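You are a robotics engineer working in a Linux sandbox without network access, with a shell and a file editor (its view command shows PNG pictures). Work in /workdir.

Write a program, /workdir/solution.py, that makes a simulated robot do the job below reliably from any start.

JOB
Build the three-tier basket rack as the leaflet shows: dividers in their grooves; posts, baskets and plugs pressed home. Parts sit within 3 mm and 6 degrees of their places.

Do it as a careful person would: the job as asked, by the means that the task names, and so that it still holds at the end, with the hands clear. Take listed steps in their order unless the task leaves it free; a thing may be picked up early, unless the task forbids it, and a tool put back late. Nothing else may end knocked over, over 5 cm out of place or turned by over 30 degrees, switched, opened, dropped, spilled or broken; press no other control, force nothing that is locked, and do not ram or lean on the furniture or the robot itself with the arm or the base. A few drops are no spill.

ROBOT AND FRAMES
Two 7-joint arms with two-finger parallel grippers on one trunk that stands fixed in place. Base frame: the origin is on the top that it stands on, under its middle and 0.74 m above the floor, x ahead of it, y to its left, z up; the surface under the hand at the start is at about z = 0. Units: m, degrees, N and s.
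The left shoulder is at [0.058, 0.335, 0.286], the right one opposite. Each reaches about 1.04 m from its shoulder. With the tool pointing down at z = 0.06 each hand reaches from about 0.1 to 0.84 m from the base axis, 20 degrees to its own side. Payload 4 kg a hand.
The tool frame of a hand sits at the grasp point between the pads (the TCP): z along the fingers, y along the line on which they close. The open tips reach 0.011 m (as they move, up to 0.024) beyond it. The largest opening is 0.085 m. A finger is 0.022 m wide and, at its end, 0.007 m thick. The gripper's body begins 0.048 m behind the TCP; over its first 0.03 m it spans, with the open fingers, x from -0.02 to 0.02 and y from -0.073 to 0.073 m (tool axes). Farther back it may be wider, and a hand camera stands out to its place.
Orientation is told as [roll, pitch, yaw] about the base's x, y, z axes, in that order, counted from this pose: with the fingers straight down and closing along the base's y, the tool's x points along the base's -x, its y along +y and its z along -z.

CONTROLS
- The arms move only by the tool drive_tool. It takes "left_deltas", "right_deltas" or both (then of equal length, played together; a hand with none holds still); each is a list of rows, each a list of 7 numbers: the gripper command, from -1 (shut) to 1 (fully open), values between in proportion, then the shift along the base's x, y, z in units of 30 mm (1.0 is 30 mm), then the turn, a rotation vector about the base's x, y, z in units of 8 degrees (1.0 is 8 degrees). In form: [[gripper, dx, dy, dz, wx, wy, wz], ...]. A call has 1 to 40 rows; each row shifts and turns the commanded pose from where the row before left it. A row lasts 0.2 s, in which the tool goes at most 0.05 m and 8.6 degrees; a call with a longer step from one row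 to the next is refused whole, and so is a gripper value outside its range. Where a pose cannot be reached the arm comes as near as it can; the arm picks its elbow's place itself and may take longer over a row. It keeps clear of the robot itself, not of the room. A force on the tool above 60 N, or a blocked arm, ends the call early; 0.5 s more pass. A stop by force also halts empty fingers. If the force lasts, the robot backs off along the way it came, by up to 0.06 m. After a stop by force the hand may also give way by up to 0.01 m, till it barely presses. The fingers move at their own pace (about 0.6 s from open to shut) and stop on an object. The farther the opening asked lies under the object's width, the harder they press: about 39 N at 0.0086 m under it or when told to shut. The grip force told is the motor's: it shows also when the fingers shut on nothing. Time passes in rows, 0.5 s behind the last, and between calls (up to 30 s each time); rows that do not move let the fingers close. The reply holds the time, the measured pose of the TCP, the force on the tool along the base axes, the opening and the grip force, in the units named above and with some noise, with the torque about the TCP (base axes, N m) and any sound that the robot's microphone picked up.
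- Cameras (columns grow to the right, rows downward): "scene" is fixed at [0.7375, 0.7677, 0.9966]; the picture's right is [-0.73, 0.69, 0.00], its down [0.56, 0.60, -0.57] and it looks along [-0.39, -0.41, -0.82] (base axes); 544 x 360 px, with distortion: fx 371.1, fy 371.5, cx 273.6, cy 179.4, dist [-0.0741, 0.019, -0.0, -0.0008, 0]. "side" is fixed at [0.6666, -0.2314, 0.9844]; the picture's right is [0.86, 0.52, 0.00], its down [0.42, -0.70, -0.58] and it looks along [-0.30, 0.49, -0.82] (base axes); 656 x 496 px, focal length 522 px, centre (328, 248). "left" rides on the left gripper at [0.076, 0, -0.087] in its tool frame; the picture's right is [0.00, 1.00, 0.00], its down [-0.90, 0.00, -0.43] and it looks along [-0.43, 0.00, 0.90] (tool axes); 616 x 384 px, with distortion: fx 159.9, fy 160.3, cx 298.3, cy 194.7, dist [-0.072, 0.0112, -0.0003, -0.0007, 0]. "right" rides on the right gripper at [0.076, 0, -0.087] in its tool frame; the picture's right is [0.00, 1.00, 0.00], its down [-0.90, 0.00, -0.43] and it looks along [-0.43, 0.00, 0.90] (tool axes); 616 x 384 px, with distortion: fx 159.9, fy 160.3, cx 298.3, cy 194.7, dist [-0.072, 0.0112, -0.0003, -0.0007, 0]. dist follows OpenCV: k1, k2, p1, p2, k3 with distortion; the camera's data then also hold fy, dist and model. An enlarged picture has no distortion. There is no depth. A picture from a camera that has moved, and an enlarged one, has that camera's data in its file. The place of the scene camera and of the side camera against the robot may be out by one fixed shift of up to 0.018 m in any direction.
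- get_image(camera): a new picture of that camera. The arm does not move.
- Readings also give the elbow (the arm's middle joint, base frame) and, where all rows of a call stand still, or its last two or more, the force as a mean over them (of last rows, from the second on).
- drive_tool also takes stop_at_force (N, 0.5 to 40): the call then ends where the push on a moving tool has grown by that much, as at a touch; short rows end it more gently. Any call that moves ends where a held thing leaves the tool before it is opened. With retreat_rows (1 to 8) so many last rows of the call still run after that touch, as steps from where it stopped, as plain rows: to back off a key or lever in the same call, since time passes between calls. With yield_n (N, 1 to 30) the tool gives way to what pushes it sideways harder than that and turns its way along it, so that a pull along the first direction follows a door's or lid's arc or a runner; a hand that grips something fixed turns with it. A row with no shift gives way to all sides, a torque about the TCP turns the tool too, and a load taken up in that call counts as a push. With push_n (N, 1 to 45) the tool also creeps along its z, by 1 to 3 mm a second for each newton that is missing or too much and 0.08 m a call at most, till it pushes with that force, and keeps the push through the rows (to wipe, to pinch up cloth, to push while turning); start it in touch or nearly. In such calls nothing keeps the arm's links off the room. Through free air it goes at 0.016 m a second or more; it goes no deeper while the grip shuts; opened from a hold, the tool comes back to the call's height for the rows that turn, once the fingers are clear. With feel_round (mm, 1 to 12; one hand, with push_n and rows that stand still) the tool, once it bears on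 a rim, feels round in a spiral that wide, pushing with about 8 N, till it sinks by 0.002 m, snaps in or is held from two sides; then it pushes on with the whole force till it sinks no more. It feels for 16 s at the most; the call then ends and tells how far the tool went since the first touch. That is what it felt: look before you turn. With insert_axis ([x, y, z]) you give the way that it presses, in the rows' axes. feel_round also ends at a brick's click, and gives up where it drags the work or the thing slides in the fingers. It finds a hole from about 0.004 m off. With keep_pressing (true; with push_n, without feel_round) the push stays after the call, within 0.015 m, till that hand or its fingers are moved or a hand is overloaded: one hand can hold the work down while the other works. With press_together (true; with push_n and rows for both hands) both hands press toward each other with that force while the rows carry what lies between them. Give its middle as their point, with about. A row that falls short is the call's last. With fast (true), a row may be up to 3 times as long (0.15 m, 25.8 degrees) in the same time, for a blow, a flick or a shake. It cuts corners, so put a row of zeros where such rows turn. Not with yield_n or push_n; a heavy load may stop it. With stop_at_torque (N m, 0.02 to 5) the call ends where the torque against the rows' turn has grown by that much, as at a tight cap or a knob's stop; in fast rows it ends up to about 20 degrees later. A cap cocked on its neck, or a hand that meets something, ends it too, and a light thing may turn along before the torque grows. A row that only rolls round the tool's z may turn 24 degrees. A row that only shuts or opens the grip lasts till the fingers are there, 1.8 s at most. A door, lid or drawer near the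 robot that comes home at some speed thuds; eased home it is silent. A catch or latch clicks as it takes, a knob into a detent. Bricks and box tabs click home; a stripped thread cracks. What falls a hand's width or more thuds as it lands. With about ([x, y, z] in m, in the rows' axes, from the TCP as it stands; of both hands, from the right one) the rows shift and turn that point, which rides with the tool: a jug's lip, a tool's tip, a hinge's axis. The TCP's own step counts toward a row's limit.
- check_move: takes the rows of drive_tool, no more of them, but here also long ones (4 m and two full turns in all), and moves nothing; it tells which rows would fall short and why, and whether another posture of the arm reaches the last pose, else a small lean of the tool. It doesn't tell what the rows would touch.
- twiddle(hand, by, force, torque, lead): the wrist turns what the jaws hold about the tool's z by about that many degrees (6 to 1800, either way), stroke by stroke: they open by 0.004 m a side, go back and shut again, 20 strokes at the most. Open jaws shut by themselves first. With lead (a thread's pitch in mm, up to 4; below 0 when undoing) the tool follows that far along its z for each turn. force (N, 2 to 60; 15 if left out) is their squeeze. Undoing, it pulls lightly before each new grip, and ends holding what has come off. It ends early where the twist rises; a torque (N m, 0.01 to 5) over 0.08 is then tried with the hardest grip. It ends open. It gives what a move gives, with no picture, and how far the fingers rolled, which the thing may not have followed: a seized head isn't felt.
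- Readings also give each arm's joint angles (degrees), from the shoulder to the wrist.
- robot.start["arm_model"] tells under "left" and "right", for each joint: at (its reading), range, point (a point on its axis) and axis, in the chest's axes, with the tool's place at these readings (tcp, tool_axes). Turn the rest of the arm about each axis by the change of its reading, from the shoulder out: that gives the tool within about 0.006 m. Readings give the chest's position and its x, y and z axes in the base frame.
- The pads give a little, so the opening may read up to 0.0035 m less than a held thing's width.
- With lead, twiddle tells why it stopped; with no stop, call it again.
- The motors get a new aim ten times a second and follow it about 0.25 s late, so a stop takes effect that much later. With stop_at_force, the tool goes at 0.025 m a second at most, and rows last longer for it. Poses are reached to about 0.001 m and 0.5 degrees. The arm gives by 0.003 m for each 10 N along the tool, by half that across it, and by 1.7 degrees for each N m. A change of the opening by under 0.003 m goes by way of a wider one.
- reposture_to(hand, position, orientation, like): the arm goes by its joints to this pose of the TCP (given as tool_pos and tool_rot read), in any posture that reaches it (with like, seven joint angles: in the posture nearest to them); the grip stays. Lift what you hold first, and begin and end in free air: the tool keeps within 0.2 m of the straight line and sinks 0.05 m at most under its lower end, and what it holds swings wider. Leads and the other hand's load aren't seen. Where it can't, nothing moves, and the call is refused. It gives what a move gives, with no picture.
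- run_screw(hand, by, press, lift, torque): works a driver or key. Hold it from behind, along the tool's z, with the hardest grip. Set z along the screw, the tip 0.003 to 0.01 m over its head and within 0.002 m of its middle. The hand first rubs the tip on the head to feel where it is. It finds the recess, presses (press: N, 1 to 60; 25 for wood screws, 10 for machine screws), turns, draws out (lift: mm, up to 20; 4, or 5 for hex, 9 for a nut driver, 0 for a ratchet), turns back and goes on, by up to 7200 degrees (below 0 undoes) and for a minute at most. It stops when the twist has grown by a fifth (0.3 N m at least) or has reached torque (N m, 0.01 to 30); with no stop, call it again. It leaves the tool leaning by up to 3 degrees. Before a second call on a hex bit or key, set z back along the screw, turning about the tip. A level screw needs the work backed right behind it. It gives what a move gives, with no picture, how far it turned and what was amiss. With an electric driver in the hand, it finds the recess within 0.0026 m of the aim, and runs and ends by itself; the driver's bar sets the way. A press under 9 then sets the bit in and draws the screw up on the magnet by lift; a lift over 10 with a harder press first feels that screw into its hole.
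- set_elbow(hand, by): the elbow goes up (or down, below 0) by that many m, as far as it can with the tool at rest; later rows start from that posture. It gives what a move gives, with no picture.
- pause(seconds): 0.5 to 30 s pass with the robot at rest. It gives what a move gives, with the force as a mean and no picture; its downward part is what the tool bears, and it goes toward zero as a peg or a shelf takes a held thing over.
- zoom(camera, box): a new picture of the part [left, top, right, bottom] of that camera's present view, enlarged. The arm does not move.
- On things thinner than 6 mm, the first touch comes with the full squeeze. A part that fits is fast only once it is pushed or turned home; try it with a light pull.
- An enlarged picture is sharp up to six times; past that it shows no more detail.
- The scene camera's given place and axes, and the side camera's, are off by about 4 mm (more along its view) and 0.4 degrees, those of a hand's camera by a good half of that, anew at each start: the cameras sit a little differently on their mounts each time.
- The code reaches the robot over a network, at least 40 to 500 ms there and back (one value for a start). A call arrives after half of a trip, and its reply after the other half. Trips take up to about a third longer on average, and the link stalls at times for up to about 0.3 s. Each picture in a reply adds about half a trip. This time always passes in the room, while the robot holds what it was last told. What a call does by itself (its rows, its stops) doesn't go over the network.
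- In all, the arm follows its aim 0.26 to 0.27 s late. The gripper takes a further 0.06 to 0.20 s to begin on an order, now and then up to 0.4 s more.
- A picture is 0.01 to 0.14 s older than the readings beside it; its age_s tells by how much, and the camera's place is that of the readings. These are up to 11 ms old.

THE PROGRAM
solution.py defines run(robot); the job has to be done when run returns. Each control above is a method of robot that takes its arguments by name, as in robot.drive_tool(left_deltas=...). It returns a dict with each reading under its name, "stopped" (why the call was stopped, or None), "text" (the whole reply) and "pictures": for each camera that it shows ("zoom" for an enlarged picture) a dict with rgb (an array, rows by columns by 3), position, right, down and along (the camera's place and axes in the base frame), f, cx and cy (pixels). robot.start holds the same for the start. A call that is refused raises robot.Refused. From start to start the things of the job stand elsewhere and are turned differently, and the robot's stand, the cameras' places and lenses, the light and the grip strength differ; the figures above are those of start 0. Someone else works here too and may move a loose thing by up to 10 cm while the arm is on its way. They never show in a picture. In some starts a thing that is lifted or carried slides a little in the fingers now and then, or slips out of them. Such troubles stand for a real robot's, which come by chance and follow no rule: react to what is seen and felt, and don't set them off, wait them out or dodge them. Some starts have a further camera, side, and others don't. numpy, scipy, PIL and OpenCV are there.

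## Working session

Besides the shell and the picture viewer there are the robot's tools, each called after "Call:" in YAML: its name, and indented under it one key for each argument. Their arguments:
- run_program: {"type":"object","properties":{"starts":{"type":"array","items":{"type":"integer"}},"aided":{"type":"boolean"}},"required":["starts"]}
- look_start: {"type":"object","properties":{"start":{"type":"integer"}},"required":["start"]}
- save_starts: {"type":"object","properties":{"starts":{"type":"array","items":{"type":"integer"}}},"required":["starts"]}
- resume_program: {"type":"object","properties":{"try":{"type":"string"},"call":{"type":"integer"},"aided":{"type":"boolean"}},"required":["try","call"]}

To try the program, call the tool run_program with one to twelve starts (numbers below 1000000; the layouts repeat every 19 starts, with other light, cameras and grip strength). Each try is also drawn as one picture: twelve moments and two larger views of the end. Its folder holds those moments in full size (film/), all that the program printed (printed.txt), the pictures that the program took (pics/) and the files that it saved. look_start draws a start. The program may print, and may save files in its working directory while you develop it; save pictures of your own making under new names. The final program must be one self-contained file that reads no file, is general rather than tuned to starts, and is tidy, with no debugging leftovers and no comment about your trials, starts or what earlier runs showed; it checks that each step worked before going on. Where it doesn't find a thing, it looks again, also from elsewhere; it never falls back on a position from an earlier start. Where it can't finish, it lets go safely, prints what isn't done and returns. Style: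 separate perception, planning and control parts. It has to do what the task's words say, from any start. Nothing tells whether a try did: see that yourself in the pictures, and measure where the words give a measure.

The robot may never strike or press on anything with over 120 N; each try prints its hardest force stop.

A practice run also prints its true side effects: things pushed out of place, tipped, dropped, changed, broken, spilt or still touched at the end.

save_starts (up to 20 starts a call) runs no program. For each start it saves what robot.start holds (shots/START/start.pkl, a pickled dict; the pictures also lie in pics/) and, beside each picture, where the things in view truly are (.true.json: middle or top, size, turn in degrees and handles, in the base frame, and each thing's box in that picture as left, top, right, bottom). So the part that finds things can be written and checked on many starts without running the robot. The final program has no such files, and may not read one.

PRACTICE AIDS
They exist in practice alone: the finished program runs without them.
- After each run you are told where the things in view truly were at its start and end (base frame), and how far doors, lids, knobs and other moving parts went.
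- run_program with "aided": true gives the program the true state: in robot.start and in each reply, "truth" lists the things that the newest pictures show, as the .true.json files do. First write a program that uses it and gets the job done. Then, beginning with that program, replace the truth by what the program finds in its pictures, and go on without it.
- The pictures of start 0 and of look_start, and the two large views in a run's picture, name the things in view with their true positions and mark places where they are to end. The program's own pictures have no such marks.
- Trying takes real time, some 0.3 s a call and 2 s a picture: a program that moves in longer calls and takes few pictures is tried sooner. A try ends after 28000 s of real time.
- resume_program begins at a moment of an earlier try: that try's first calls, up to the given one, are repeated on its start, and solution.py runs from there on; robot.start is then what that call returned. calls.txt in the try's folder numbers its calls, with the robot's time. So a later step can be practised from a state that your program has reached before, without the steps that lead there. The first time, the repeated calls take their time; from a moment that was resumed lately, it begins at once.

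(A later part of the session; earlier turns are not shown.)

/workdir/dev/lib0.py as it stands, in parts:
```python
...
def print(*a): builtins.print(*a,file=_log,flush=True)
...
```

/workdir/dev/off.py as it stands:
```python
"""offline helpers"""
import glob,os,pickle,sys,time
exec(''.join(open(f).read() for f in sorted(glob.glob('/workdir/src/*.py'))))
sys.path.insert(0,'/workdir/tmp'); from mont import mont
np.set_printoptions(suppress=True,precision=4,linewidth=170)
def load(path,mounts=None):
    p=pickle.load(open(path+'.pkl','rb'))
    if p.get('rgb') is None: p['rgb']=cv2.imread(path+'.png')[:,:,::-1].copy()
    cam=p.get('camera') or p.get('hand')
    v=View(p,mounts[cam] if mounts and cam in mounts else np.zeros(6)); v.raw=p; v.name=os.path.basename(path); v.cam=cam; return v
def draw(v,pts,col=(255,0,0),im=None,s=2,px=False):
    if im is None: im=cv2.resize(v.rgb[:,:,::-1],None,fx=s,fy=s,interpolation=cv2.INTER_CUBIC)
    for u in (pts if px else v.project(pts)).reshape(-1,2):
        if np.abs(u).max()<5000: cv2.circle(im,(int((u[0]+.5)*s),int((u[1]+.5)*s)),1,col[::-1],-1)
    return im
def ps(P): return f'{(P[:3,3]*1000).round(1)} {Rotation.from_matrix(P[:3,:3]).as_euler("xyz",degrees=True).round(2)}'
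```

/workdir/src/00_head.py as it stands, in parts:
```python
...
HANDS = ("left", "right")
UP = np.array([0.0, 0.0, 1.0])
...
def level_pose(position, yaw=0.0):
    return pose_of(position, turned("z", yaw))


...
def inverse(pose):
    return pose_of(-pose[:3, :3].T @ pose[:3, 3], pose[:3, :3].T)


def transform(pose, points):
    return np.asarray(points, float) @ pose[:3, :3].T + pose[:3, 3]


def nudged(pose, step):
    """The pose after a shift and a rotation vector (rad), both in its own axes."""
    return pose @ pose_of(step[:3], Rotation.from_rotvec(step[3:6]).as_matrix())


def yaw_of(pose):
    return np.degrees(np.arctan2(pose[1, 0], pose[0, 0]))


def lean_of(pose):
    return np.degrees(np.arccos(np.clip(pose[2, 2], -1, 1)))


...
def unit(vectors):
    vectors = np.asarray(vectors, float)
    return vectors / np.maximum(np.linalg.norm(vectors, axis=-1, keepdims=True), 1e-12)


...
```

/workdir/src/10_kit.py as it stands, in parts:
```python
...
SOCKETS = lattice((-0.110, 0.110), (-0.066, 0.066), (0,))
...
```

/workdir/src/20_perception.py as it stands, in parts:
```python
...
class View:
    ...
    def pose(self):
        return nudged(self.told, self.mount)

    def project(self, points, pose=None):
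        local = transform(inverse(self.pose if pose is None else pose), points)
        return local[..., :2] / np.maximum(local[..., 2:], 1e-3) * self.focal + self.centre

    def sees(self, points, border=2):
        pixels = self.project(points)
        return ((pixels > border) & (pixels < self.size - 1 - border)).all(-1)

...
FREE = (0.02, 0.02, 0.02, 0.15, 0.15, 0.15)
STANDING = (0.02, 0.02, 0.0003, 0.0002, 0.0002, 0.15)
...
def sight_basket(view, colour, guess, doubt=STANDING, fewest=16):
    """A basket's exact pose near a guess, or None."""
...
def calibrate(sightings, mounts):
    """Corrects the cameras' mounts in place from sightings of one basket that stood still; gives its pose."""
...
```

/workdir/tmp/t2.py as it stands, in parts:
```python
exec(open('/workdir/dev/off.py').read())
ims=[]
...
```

```bash
cd /workdir && cat > tmp/b1.py <<'E'
exec(open('/workdir/dev/off.py').read())
D={}
for n in (0,1,2,9,10,11):
    S=[]
    for f in sorted(glob.glob(f'/workdir/runs/013_start{n}/c*.pkl')):
        if pickle.load(open(f,'rb'))['tag']!='calib': continue
        v=load(f[:-4]); r=sight_basket(v,'blue',level_pose((0.218,0.3,0.072),90),FREE)
        if r: S.append(dict(cam=v.cam,told=v.told,focal=v.focal,centre=v.centre,holes=r.holes,pixels=r.pixels))
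    D[n]=S
pickle.dump(D,open('/workdir/tmp/cal.pk','wb'))
E
python tmp/b1.py; cat > tmp/b2.py <<'E'
exec(open('/workdir/dev/off.py').read())
D=pickle.load(open('/workdir/tmp/cal.pk','rb'))
def solve(S,pitch_free,focal_free,vd=1):
    P0=level_pose((0.218,0.3,0.072),90)
    def mis(x,raw=False):
        B=nudged(P0,x[:6]); sc=np.r_[1+x[6:8],1]; f=x[8:10]; m=x[10:22].reshape(2,6); own=x[22:].reshape(-1,6)
        E=[0.3*x[3:5]/0.0003,0.3*x[6:8]/(0.05 if pitch_free else 1e-6),0.3*f/(0.05 if focal_free else 1e-6),(0.3*m/([0.002,0.002,0.004]+[0.004]*3)).ravel(),(0.3*own/(vd*np.array([0.0003]*3+[0.0007]*3))).ravel()]; R=[]
        for s,o in zip(S,own):
            i=HANDS.index(s['cam']); C=nudged(s['told'],m[i]+o); L=transform(inverse(C)@B,s['holes']*sc)
            e=(L[:,:2]/L[:,2:]*s['focal']*(1+f[i])+s['centre']-s['pixels']).ravel(); R.append(e); E.append(0.5*e/(1+(e/0.7)**2)**0.25)
        return np.concatenate(R) if raw else np.concatenate(E)
    r=least_squares(mis,np.zeros(22+6*len(S)),x_scale=0.001,max_nfev=15); x=r.x
    return f"cost {r.cost:.1f} rms {mis(x,True).std():.3f} B {(nudged(P0,x[:6])[:3,3]*1000).round(1)} yaw {np.degrees(x[5]):.2f} pitch% {(x[6:8]*100).round(2)} f% {(x[8:10]*100).round(2)} mz {(x[[12,18]]*1000).round(1)} own {(x[22:].reshape(-1,6).std(0)*1000).round(2)}"
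for n,S in D.items():
    print(n,len(S))
    for a in ((0,0),(1,0),(1,1)): print('  ',a,solve(S,*a))
E
python tmp/b2.py
```

```text
0 8
   (0, 0) cost 21.3 rms 0.353 B [218.7 299.6  72.4] yaw -0.02 pitch% [-0.  0.] f% [-0. -0.] mz [-3.5 -4.1] own [0.4  0.27 0.31 0.45 0.52 0.31]
   (1, 0) cost 18.9 rms 0.331 B [218.7 299.6  72.3] yaw -0.05 pitch% [-1.29 -0.84] f% [-0.  0.] mz [ 0.  -0.4] own [0.4  0.08 0.12 0.28 0.48 0.22]
   (1, 1) cost 18.8 rms 0.330 B [218.7 299.6  72.3] yaw -0.05 pitch% [-1.45 -0.98] f% [-0.15  0.37] mz [ 0.9 -0.9] own [0.4  0.07 0.14 0.26 0.49 0.22]
1 8
   (0, 0) cost 19.9 rms 0.334 B [217.9 299.4  73.6] yaw -0.01 pitch% [-0.  0.] f% [-0. -0.] mz [-5.5 -0.3] own [0.16 0.28 0.51 0.4  0.19 0.4 ]
   (1, 0) cost 16.9 rms 0.309 B [217.8 299.5  74.4] yaw -0.05 pitch% [-1.36 -0.9 ] f% [-0.  0.] mz [-2.6  2.6] own [0.16 0.29 0.2  0.49 0.21 0.31]
   (1, 1) cost 16.8 rms 0.306 B [217.8 299.5  74.2] yaw -0.05 pitch% [-1.59 -1.11] f% [-0.01  0.42] mz [-1.8  2.2] own [0.17 0.32 0.23 0.51 0.2  0.28]
2 8
   (0, 0) cost 20.9 rms 0.343 B [219.1 299.6  71.7] yaw -0.24 pitch% [-0.  0.] f% [-0. -0.] mz [-3.  -7.7] own [0.28 0.44 0.42 0.63 0.34 0.4 ]
   (1, 0) cost 17.5 rms 0.318 B [219.  299.7  72.8] yaw -0.28 pitch% [-1.62 -1.14] f% [-0.  0.] mz [ 0.4 -4.1] own [0.29 0.21 0.12 0.34 0.32 0.31]
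   (1, 1) cost 17.1 rms 0.313 B [219.  299.7  72.5] yaw -0.27 pitch% [-2.02 -1.51] f% [-0.16  0.82] mz [ 2.2 -4.9] own [0.29 0.18 0.19 0.29 0.34 0.24]
9 8
   (0, 0) cost 22.2 rms 0.370 B [217.9 299.5  74.5] yaw -0.13 pitch% [-0.  0.] f% [-0. -0.] mz [-2.7 -3.2] own [0.32 0.19 0.52 0.4  0.42 0.29]
   (1, 0) cost 19.9 rms 0.348 B [217.8 299.6  75.4] yaw -0.15 pitch% [-1.36 -0.96] f% [-0.  0.] mz [ 0.2 -0.3] own [0.32 0.21 0.24 0.46 0.41 0.23]
   (1, 1) cost 19.8 rms 0.345 B [217.8 299.6  75.3] yaw -0.15 pitch% [-1.51 -1.09] f% [-0.27  0.35] mz [ 1.4 -0.7] own [0.32 0.23 0.27 0.47 0.42 0.2 ]
10 8
   (0, 0) cost 19.1 rms 0.342 B [217.6 300.6  73.1] yaw -0.12 pitch% [-0.  0.] f% [-0. -0.] mz [-1.2 -2.9] own [0.18 0.19 0.43 0.31 0.27 0.3 ]
   (1, 0) cost 16.7 rms 0.315 B [217.6 300.7  73.9] yaw -0.15 pitch% [-1.11 -0.64] f% [-0.  0.] mz [ 1.  -0.6] own [0.19 0.2  0.22 0.37 0.27 0.19]
   (1, 1) cost 16.6 rms 0.313 B [217.6 300.7  73.7] yaw -0.14 pitch% [-1.32 -0.82] f% [-0.19  0.45] mz [ 2.2 -1.1] own [0.19 0.23 0.26 0.39 0.26 0.16]
11 8
   (0, 0) cost 20.7 rms 0.351 B [218.1 300.1  72.7] yaw -0.13 pitch% [-0.  0.] f% [-0. -0.] mz [-6.5 -2.1] own [0.13 0.22 0.45 0.3  0.31 0.36]
   (1, 0) cost 17.2 rms 0.321 B [217.9 300.2  73.5] yaw -0.17 pitch% [-1.29 -0.72] f% [-0.  0.] mz [-3.9  0.6] own [0.13 0.18 0.17 0.39 0.35 0.21]
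   (1, 1) cost 17.0 rms 0.316 B [217.9 300.2  73.3] yaw -0.17 pitch% [-1.65 -1.04] f% [-0.15  0.72] mz [-2.3 -0.1] own [0.13 0.24 0.21 0.41 0.33 0.19]
```

```bash
cd /workdir && sed -i 's/^HOLE_PITCH = .*/HOLE_PITCH = np.array([0.01332, 0.01309])/; s/^FLOOR_LEVEL = .*/FLOOR_LEVEL = -0.045/' src/20_perception.py && grep -h -A3 "PRESS" runs/011_start5/log.txt | grep -v "^#" | head -8; cat > tmp/b3.py <<'E'
exec(open('/workdir/dev/off.py').read())
for n in (0,1,9,10,2,11):
    M={h:np.zeros(6) for h in HANDS}; S=[]; V=[]
    for f in sorted(glob.glob(f'/workdir/runs/013_start{n}/c*.pkl')):
        v=load(f[:-4],M); V.append(v)
        if v.raw['tag']=='calib':
            r=sight_basket(v,'blue',level_pose((0.218,0.3,0.072),90),FREE)
            if r: S.append(r)
    B=calibrate(S,[M[h] for h in HANDS]); pickle.dump(M,open(f'/workdir/runs/013_start{n}/mounts2.pk','wb'))
    print('==',n,ps(B),[np.r_[M[h][:3]*1000,np.degrees(M[h][3:])].round(2) for h in HANDS])
    if n in (2,11): continue
    for v in V:
        tag=v.raw['tag']; T=v.raw['readings']['truth']
        if 'basket' in tag or tag=='recv':
            t=[t for t in T if 'pink' in t['name']]
            if tag=='recv' and not (t and t[0]['centre'][2]>0.1):
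                r=sight_basket(v,'blue',B)
                P=[t['centre'] for t in T if 'post' in t['name'] and abs(t['centre'][2]-0.113)<0.002]
                if r: print('  ',v.name,v.cam[0],'blue',len(r.holes),ps(r.pose)[:21],round(yaw_of(r.pose),2),'post-seat',[((np.array(p[:2])-min(transform(r.pose,SOCKETS)[:,:2],key=lambda s:np.linalg.norm(s-p[:2])))*1000).round(1).tolist() for p in P])
            elif t:
                t=t[0]; P=level_pose(np.array(t['centre'])+(0,0,0.024),t['yaw']); r=sight_basket(v,'pink',P,STANDING if tag[:4] in('hove','recv') else FREE)
                if r: print('  ',v.name,v.cam[0],tag[:6],len(r.holes),((transform(r.pose,(0,0,-0.024))-t['centre'])*1000).round(1),'lean',lean_of(r.pose).round(1),t['tilt'])
E
python tmp/b3.py
```

```text
=== PRESS [0.218 0.3   0.132] left 2.114339136272281
--
=== PRESS [0.152 0.41  0.177] left 1.859962844368281
--
=== PRESS [0.284 0.19  0.177] left 0.5859802792575667
--
=== PRESS [0.284 0.41  0.177] left 0.3154455546404188
      >> stopped in row 7 (left hand): the force on the tool changed by as much as was asked; the commanded pose now lies on the row's line, as far along as the tool got
== 0 [218.7 299.5  71.3] [ 0.    0.   89.99] [array([-0.56,  0.95, -0.01, -0.03,  0.16,  0.18]), array([-1.86, -0.31, -0.43,  0.09, -0.07,  0.09])]
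   c0037 l blue 104 [217.6 299.7  71.6] [ 89.98 post-seat []
   c0056 r blue 104 [218.2 298.   71.2] [ 90.12 post-seat []
   c0072 r blue 62 [219.7 298.6  71.3] [ 90.11 post-seat [[-0.9, 1.5]]
   c0092 l blue 81 [219.6 299.2  70.8] [ 90.09 post-seat [[-0.8, 0.7], [0.2, 0.9]]
   c0110 l blue 44 [220.2 300.4  72.4] [ 89.89 post-seat [[-0.4, -0.5], [-1.0, -0.3], [-1.0, -0.5]]
   c0118 l blue 58 [219.8 300.4  72.6] [ 89.65 post-seat [[-0.4, -1.0], [-0.4, -0.8], [-1.1, -1.0], [-0.1, -0.8]]
   c0123 l hover_ 99 [ 1.  -0.2 -0.4] lean 0.0 0
   c0128 l lifted 81 [ 1.9 -0.  -0.6] lean 0.6 1
   c0131 l held_b 67 [ 1.1  0.5 -1. ] lean 0.6 1
   c0133 l near_b 66 [ 1.8 -0.6 -0.7] lean 0.5 0
   c0136 l touch_ 62 [ 1.5  0.3 -0.5] lean 0.3 0
   c0140 l touch_ 61 [ 1.7 -0.2 -0.7] lean 0.3 0
   c0144 l touch_ 64 [ 1.4 -0.3 -0.8] lean 0.5 0
   c0147 l after_ 60 [ 0.6  0.2 -0.5] lean 0.1 0
   c0155 l after_ 82 [-0.1  0.7 -0.3] lean 0.5 0
   c0184 l recv 52 [ 0.9  0.4 -0.4] lean 0.0 0
   c0201 l recv 45 [ 1.1 -0.3 -0.4] lean 0.0 0
== 1 [217.8 299.5  73.4] [-0.    0.   89.93] [array([ 1.36,  3.57, -2.95, -0.01,  0.21,  0.13]), array([ 2.74, -1.12,  2.24, -0.01, -0.11,  0.12])]
   c0037 l blue 103 [217.3 299.4  73.6] [ 89.88 post-seat []
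   c0056 l blue 25 [217.6 298.5  73.6] [ 90.07 post-seat []
   c0074 r blue 89 [217.5 299.8  74.2] [ 90.04 post-seat [[1.4, -0.8]]
   c0092 r blue 24 [219.3 302.   74.5] [ 89.89 post-seat [[-0.1, -1.1], [-0.1, -0.8]]
   c0114 l blue 81 [218.8 300.3  73.4] [ 89.94 post-seat [[0.1, 1.8], [0.3, 0.7], [0.3, 0.8]]
   c0122 l blue 77 [219.2 299.5  73.7] [ 89.86 post-seat [[-0.5, 0.4], [0.5, 0.7], [0.1, 0.4], [0.1, 0.7]]
   c0127 l hover_ 103 [-0.2 -0.2  1.9] lean 0.0 0
   c0132 l lifted 79 [ 0.2 -0.2  1.4] lean 0.5 0
   c0135 l held_b 81 [-0.3 -0.1  1.2] lean 0.3 0
   c0137 l near_b 76 [ 0.1 -0.5  1.4] lean 0.5 0
   c0140 l touch_ 77 [-0.8 -0.3  1.5] lean 2.1 2
   c0142 l pushed 77 [0.3 0.1 1.5] lean 0.5 1
   c0145 l after_ 95 [0.  0.1 1.8] lean 0.3 0
   c0153 l after_ 101 [-0.9 -0.4  1.7] lean 0.4 0
   c0184 l recv 38 [-1.  -0.5  1.3] lean 0.0 0
   c0202 l recv 99 [-1.2 -1.1  1.3] lean 0.2 0
== 9 [217.8 299.6  74.4] [-0.   -0.   89.83] [array([-0.53,  1.11, -0.07,  0.39,  0.11,  0.27]), array([ 2.26,  1.5 , -0.53,  0.08,  0.07, -0.01])]
   c0037 l blue 96 [217.8 299.2  74.6] [ 89.83 post-seat []
   c0056 l blue 24 [217.4 299.5  75.1] [ 89.74 post-seat []
   c0071 l blue 84 [217.4 299.9  73.6] [ 89.62 post-seat [[0.3, 0.5]]
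   c0088 l blue 93 [218.5 300.7  76.4] [ 89.7 post-seat [[0.1, -1.1], [0.1, -0.4]]
   c0108 l blue 83 [218.7 299.2  74.4] [ 89.54 post-seat [[-0.6, 0.4], [0.1, 0.3], [0.1, 0.4]]
   c0116 l blue 81 [219.7 298.9  74.5] [ 89.8 post-seat [[-0.1, -0.2], [-1.1, 0.3], [-0.3, 0.8], [-0.3, 0.3]]
   c0121 l hover_ 104 [-0.   0.1  3. ] lean 0.0 0
   c0126 l lifted 80 [0.5 0.4 2.6] lean 0.5 1
   c0129 l held_b 64 [0.1 0.5 2.8] lean 1.1 1
   c0131 l near_b 50 [0.1 0.6 2.2] lean 0.6 0
   c0134 l touch_ 57 [-0.   0.2  2.9] lean 0.2 0
   c0138 l touch_ 52 [-0.   0.9  2.7] lean 0.1 0
   c0142 l touch_ 48 [0.3 0.7 2.9] lean 0.5 0
   c0145 l pushed 48 [-0.3  0.1  2.6] lean 0.6 1
   c0148 l after_ 52 [-0.4 -0.4  2.9] lean 0.7 1
   c0156 l after_ 58 [-0.7 -0.6  3.9] lean 3.9 5
   c0185 l recv 30 [-4.4  2.8  3.1] lean 0.0 5
   c0202 l recv 22 [ 2.4 -5.7 12.9] lean 0.1 4
== 10 [217.6 300.7  73. ] [ 0.   -0.   89.85] [array([-1.11,  2.57,  1.29,  0.12, -0.14,  0.11]), array([ 3.13,  3.11, -0.25,  0.2 ,  0.07,  0.13])]
   c0037 l blue 101 [217.  300.1  73.2] [ 89.86 post-seat []
   c0056 l blue 59 [217.4 300.2  73.8] [ 89.81 post-seat []
   c0071 l blue 86 [216.  301.2  72.1] [ 89.89 post-seat [[1.2, -0.1]]
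   c0088 l blue 63 [216.1 301.8  74.1] [ 89.88 post-seat [[1.1, -0.9], [1.1, -0.7]]
   c0107 l blue 80 [216.9 300.7  72.6] [ 89.85 post-seat [[-0.2, -0.6], [0.4, 0.1], [0.4, 0.4]]
   c0115 l blue 76 [218.  300.9  73.1] [ 89.59 post-seat [[0.2, -0.4], [0.2, -0.4], [0.8, -0.4], [0.8, -0.4]]
   c0120 l hover_ 90 [-0.8  0.9  1.4] lean 0.0 0
   c0125 l lifted 80 [-1.1  0.9  1. ] lean 0.2 0
   c0128 l held_b 80 [-0.5  1.4  0.9] lean 0.5 0
   c0130 l near_b 73 [-0.7  1.4  1.1] lean 0.6 1
   c0133 l touch_ 71 [-0.9  1.6  0.8] lean 0.4 0
   c0137 l after_ 86 [-1.1  1.3  1.8] lean 0.3 0
   c0145 l after_ 100 [-0.5  1.2  1.7] lean 0.5 0
   c0172 l recv 99 [-1.1  1.6  1.9] lean 0.1 0
   c0190 l recv 51 [-0.2  0.7  1.1] lean 0.0 0
== 2 [219.  299.7  71.6] [-0.   0.  89.7] [array([-0.1 , -1.  , -0.47,  0.39, -0.01,  0.13]), array([-2.74, -0.46, -4.96,  0.22, -0.04, -0.07])]
== 11 [217.9 300.2  72.5] [-0.    0.01 89.82] [array([-0.55,  1.36, -3.87,  0.22, -0.07,  0.08]), array([ 3.85, -0.95,  0.61,  0.13, -0.01,  0.23])]
```

```bash
cd /workdir && dev/lg2 013_start0 "PLAN plug" 32 | cut -c1-150; echo; dev/lg2 013_start2 "PLAN basket" 14 | cut -c1-150; for n in 0 1 2 9 10 11; do grep -h "TRUE\|EXPECT" runs/013_start$n/log.txt | grep -A1 EXPECT | grep -v "^--" > tmp/x.txt; done; python - <<'E'
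exec(open('/workdir/dev/off.py').read())
for n in (0,1,2,9,10,11):
    o=[]
    for f in sorted(glob.glob(f'/workdir/runs/013_start{n}/c*.exp')):
        P=pickle.load(open(f,'rb')); p=pickle.load(open(f[:-4]+'.pkl','rb')); k=p['tag'].split('_')[-1]
        if k not in ('post','plug','divider'): continue
        c=transform(P,(0,0,-{'post':0.0525,'plug':0.0115,'divider':0.0245}[k])); T=[t for t in p['readings']['truth'] if k in t['name']]
        t=min(T,key=lambda t:np.linalg.norm(c-t['centre'])); o.append(f"{f[-7:-4]}{k[:2]}{((t['centre']-c)*1000).round(0).astype(int)}t{t['tilt']}".replace('  ',' '))
    print(n,' '.join(o))
E
```

```text
=== PLAN plug [0.343 0.125 0.035] -> [0.2855 0.4086 0.192 ] left 0.0
#173 t=311.4 l drive g=0.00 d=[0. 0. 0.] n=1 -> [0.2843,0.1894,0.2298] [-0.1,0.0,59.9] F[0.1,0.3,0.0] w=0.0422 
#174 t=313.6 l repos -> [0.4077,0.0775,0.2079] [0.0,0.0,74.9] F[-0.4,0.4,-0.4] w=0.0422 
#175 t=315.7 l repos -> [0.3423,0.125,0.0978] [0.0,-0.1,74.9] F[-0.8,0.2,0.2] w=0.0422 
#176 zoom l hover_plug
#177 t=319.1 l drive g=0.00 d=[ 0. 0. -50.] n=13 {saf: 6} -> [0.3449,0.1267,0.049] [0.0,-0.1,74.9] F[0.0,-0.2,0.1] w=0.0422 
#178 zoom l down_plug
#179 t=320.9 l drive g=-1.00 d=[0. 0. 0.] n=1 -> [0.3448,0.1268,0.0492] [0.1,-0.1,74.9] F[0.1,0.1,0.6] w=0.0203 
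#180 t=322.9 l drive g=-1.00 d=[ 0. 0. 50.] n=7 -> [0.3417,0.1255,0.0997] [0.0,0.0,74.9] F[0.7,0.4,1.3] w=0.0203 
 EXPECT plug [341.7 125.5 75.2] [ 0. 0. 74.9]
#181 zoom l lifted_plug
 TRUE domed plug [0.341,0.124,0.074] yaw -45.0 tilt 1
#182 t=325.1 l repos -> [0.4617,0.1258,0.0995] [0.1,-0.1,74.9] F[0.8,0.3,-0.7] w=0.0203 
#183 t=327.8 l repos -> [0.2851,0.4088,0.2548] [0.1,0.3,104.6] F[-0.1,0.0,-0.5] w=0.0203 
#184 zoom l recv
 TRUE domed plug [0.286,0.407,0.229] yaw -16.0 tilt 1
 RECV pink (50,[219.1 298.1 178.3] [ 0.04 0.04 -90.06])
 EXPECT plug [285.1 408.7 230.3] [ 0.1 0.3 104.6]
#185 zoom l held_plug
#186 t=329.4 l repos -> [0.2851,0.4078,0.222] [-0.2,0.0,105.0] F[1.1,0.3,-0.2] w=0.0203 
#187 t=330.8 l drive g=-1.00 d=[ 0. 0. -22.] n=6 {saf: 4} -> [0.2852,0.4088,0.214] [-0.3,0.0,105.0] F[0.7,0.5,0.2] w=0.0203 STOP
 above seat mm [0.1 0.8 9.6]
#188 t=348.0 l drive g=-1.00 d=[0. 0. 0.] n=6 {push_n: 12,feel_round: 5} -> [0.2898,0.4066,0.2142] [0.0,-0.1,105.0] F[-0.9,1.5,7.9] w=0.0203 
 >> the left tool went since the first touch: [0.0049,-0.0021,0.0006]
 above seat mm [ 4.6 -1.4 9.8]
#189 t=349.5 l drive g=0.00 d=[0. 0. 0.] n=1 -> [0.2895,0.4065,0.214] [0.1,0.0,105.0] F[0.4,-0.4,-0.5] w=0.0428 
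#190 t=351.1 l drive g=0.00 d=[ 0. 0. 50.] n=5 -> [0.2891,0.4072,0.2611] [-0.1,0.0,105.0] F[-0.3,0.5,-0.5] w=0.0428 
#191 zoom l after_plug
 TRUE pink basket [0.218,0.3,0.153] yaw 90.0 tilt 0
 TRUE short post [0.284,0.41,0.113] yaw -180.0 tilt 0
 TRUE short post [0.152,0.41,0.113] yaw 46.0 tilt 0
 TRUE domed plug [0.29,0.404,0.188] yaw -16.0 tilt 0

=== PLAN basket [ 0.1766 -0.0409 0.054 ] -> [0.2202 0.2994 0.1773] left 0.0
#117 t=228.2 l drive g=0.05 d=[0. 0. 0.] n=1 -> [0.1534,0.4107,0.2155] [-0.3,-32.6,-150.0] F[0.6,0.7,0.2] w=0.0449 
#118 t=230.4 l repos -> [0.2747,0.4107,0.2656] [-0.3,-32.6,-149.9] F[-0.3,-0.3,-1.1] w=0.0449 
#119 t=233.2 l repos -> [0.3668,0.2094,0.1759] [6.2,-15.4,140.5] F[1.0,-0.2,-0.1] w=0.0449 
#120 t=236.0 l repos -> [0.2392,-0.0608,0.1089] [0.0,-0.3,72.3] F[-0.2,0.5,-0.1] w=0.0449 
#121 zoom l hover_basket
 TRUE pink basket [0.246,-0.011,0.036] yaw -107.0 tilt 0
 RECV pink (39,[193.1 -50.5 60.6] [ 0.01 0. 73.24])
#122 t=237.4 l repos -> [0.2566,-0.0693,0.1155] [0.0,-0.2,73.3] F[0.0,0.1,0.4] w=0.0449 
#123 t=240.9 l drive g=0.05 d=[ 0. 0. -65.] n=17 {saf: 6} -> [0.2563,-0.0697,0.0722] [-0.2,-0.2,73.3] F[-0.4,0.2,2.5] w=0.0449 STOP
#124 t=242.6 l drive g=-1.00 d=[0. 0. 0.] n=1 -> [0.2572,-0.0696,0.0744] [-0.1,-0.2,73.3] F[0.2,-0.1,3.6] w=0.0002 
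#125 t=245.0 l drive g=-1.00 d=[ 0. 0. 65.] n=9 -> [0.2549,-0.0696,0.1377] [0.1,-0.2,73.3] F[0.2,-0.2,-0.4] w=0.0002 
 EXPECT basket [191.7 -50.6 123.8] [ -0.1 0.2 -106.7]
#126 zoom l lifted_basket
0 034di[0 0 0]t0 038di[0 0 1]t0 057po[-1 0 2]t0 070po[ 0 -1 -1]t0 073po[1 0 0]t0 093po[0 0 0]t0 111po[0 0 0]t0 181pl[-1 -2 -1]t1 185pl[ 1 -2 -1]t1 199pl[ 1 -1 0]t0 202pl[0 0 0]t0
1 034di[0 0 0]t0 038di[0 0 0]t0 054po[ 0 -1 0]t0 057po[0 0 1]t0 075po[1 0 0]t0 093po[1 0 0]t0 115po[-1 0 0]t0 180pl[ 0 0 -1]t0 185pl[1 0 0]t0 200pl[ 1 -1 0]t0 203pl[-1 0 0]t0
2 034di[0 0 0]t0 038di[ 1 -1 0]t0 054po[0 0 0]t0 057po[ 0 -1 0]t0 072po[0 0 1]t0 089po[0 0 0]t0 109po[0 0 0]t0 174pl[ 0  0 -43]t0 178pl[ 36 -101 -205]t0 193pl[ 0 0 -1]t0 197pl[ 0 0 -1]t0
9 034di[-1 0 1]t0 038di[0 0 1]t0 054po[ 0 0 -1]t0 057po[ 0 0 -1]t0 072po[0 0 1]t0 089po[0 0 0]t0 109po[0 0 1]t0 182pl[ 0 -1 -1]t0 186pl[ 1 1 -1]t0 200pl[ 0 0 -1]t0 203pl[ 0 1 -1]t0
10 034di[0 0 0]t0 038di[ 0 0 -1]t0 054po[1 0 1]t0 057po[0 0 1]t0 072po[1 0 1]t0 089po[0 0 0]t0 108po[0 0 1]t0 170pl[ 0 0 -2]t1 173pl[ 1 0 -2]t1 188pl[ 0 -1 -1]t0 191pl[ 0 -1 -1]t0
11 034di[0 0 0]t0 038di[1 1 1]t0 054po[0 0 1]t0 057po[1 0 1]t0 072po[-1 0 0]t0
```

```bash
cd /workdir && cat > dev/tags <<'E'
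#!/usr/bin/env python
# dev/tags "RUNGLOB" tag[,tag] [max per run] -> prints png paths
import sys,glob,pickle
for d in sorted(glob.glob('/workdir/runs/'+sys.argv[1])):
    for tag in sys.argv[2].split(','):
        F=[f[:-4]+'.png' for f in sorted(glob.glob(d+'/c*.pkl')) if pickle.load(open(f,'rb'))['tag']==tag]
        print(*(F[-int(sys.argv[3]):] if len(sys.argv)>3 else F))
E
chmod +x dev/tags; cat dev/mm; dev/mm 4 0.62 $(dev/tags "013_start[019]" hover_post,held_post 2)
```

```text
#!/usr/bin/env python3
import sys,glob,os; sys.path.insert(0,'/workdir/tmp')
from mont import mont
cols=int(sys.argv[1]); sc=float(sys.argv[2]); fs=[f for a in sys.argv[3:] for f in sorted(glob.glob(a))]
mont(fs,cols,'/workdir/tmp/m.png',scale=sc,labels=[os.path.basename(f)[:-4] for f in fs])
```

View /workdir/tmp/m.png

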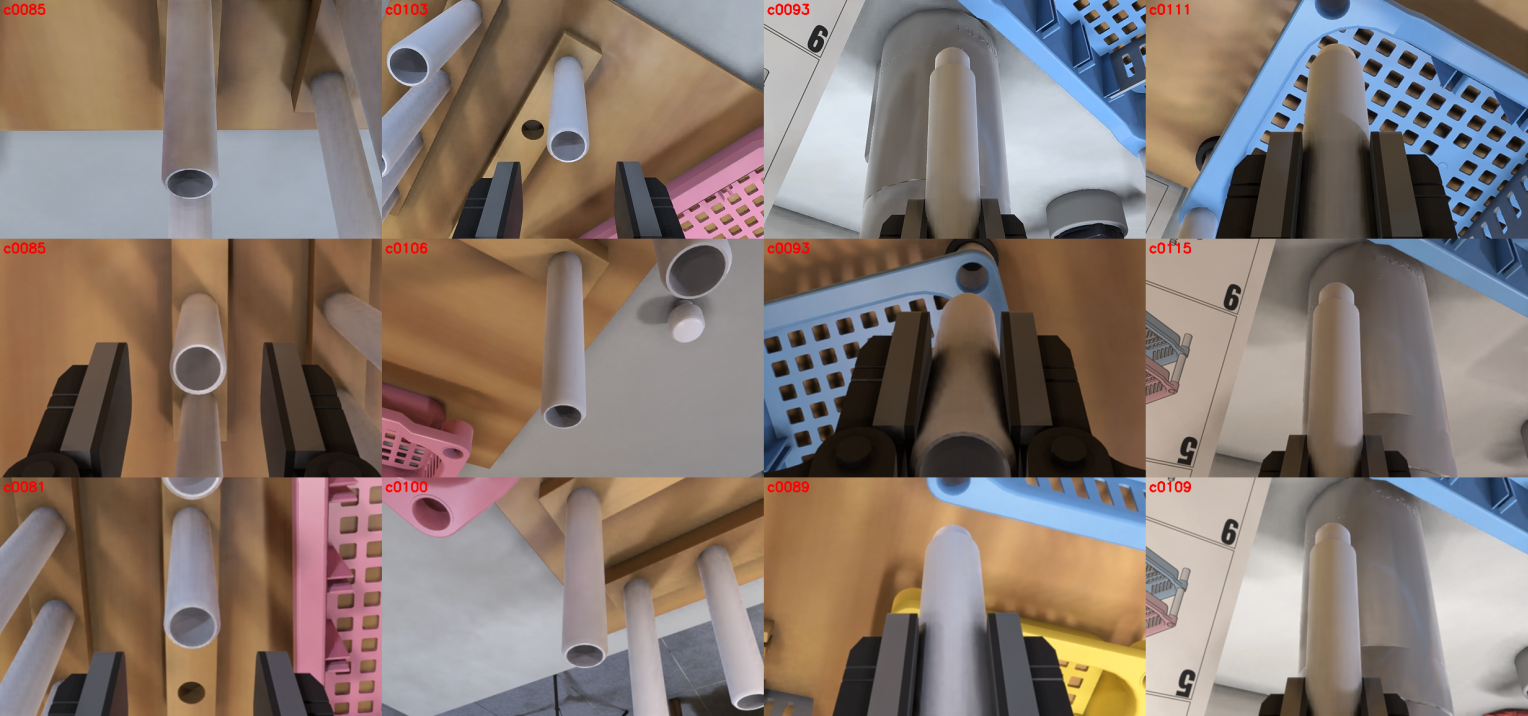

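```bash
cd /workdir && dev/mm 4 0.62 $(dev/tags "013_start[09]" hover_divider,held_divider,observe,after_divider 1) $(dev/tags "013_start[09]" hover_plug,down_plug,held_plug,after_plug 1)
```

```text
(no output)
```

View /workdir/tmp/m.png

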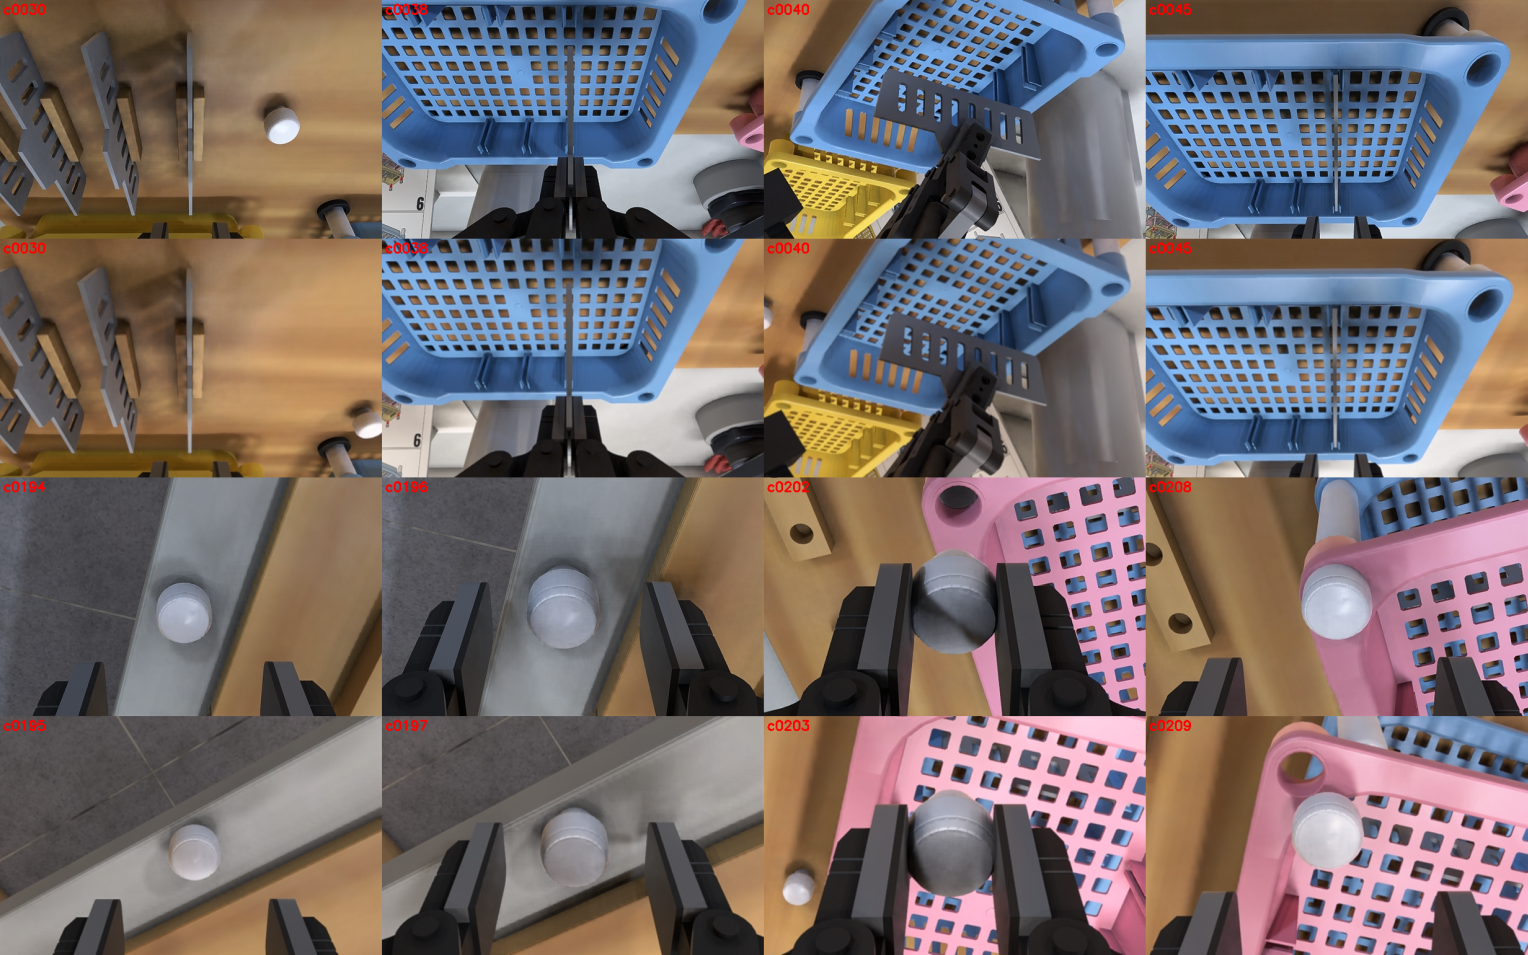

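```bash
cd /workdir && cat > tmp/p1.py <<'E'
exec(open('/workdir/dev/off.py').read())
# most oblique, largest views of plugs
C=[]
for f in sorted(glob.glob('/workdir/runs/013_start*/c*.pkl')):
    M=pickle.load(open(os.path.dirname(f)+'/mounts2.pk','rb')); v=load(f[:-4],M)
    for t in v.raw['readings']['truth']:
        if 'plug' in t['name'] and t['centre'][2]<0.03 and v.sees(np.array([t['centre']]),30).all():
            d=v.pose[:3,3]-t['centre']; r=np.linalg.norm(d); sl=np.degrees(np.arccos(d[2]/r)); sc=v.focal[0]/r/1000
            if transform(inverse(v.pose),t['centre'])[2]>0: C.append((sl,sc,f,t))
def crop(v,c,half=0.02,n=300):
    d=unit(c-v.pose[:3,3]); x=unit(np.cross(d,UP)); y=np.cross(d,x)
    g=np.linspace(-half,half,n); P=c+g[None,:,None]*x+g[:,None,None]*y
    u=v.project(P).astype(np.float32); im=cv2.remap(v.rgb[:,:,::-1],u,None,cv2.INTER_CUBIC)
    for k in range(-15,16,5): 
        p=int((k/1000+half)/2/half*n); im[p,:6]=(0,0,255); im[:6,p]=(0,0,255)
    return im
ims=[]
for lo,hi in ((55,90),(45,55),(38,45),(30,38),(0,22)):
    for sl,sc,f,t in sorted([c for c in C if lo<c[0]<=hi],key=lambda c:-c[1])[:2]:
        v=load(f[:-4],pickle.load(open(os.path.dirname(f)+'/mounts2.pk','rb'))); im=crop(v,np.array(t['centre'])); cv2.putText(im,f'{sl:.0f}deg {sc:.1f}px/mm',(10,295),0,0.6,(0,0,255),1); ims.append(im)
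while len(ims)%5: ims.append(ims[0]*0)
cv2.imwrite('/workdir/tmp/m.png',np.vstack([np.hstack(ims[i:i+5]) for i in range(0,len(ims),5)]))
print(t)
E
python tmp/p1.py
```

```text
{'name': 'domed plug', 'centre': [0.323, 0.308, 0.024], 'size': [0.02, 0.02, 0.023], 'yaw': 180.0, 'tilt': 0, 'foot_top_z': [0.012, 0.035]}
```

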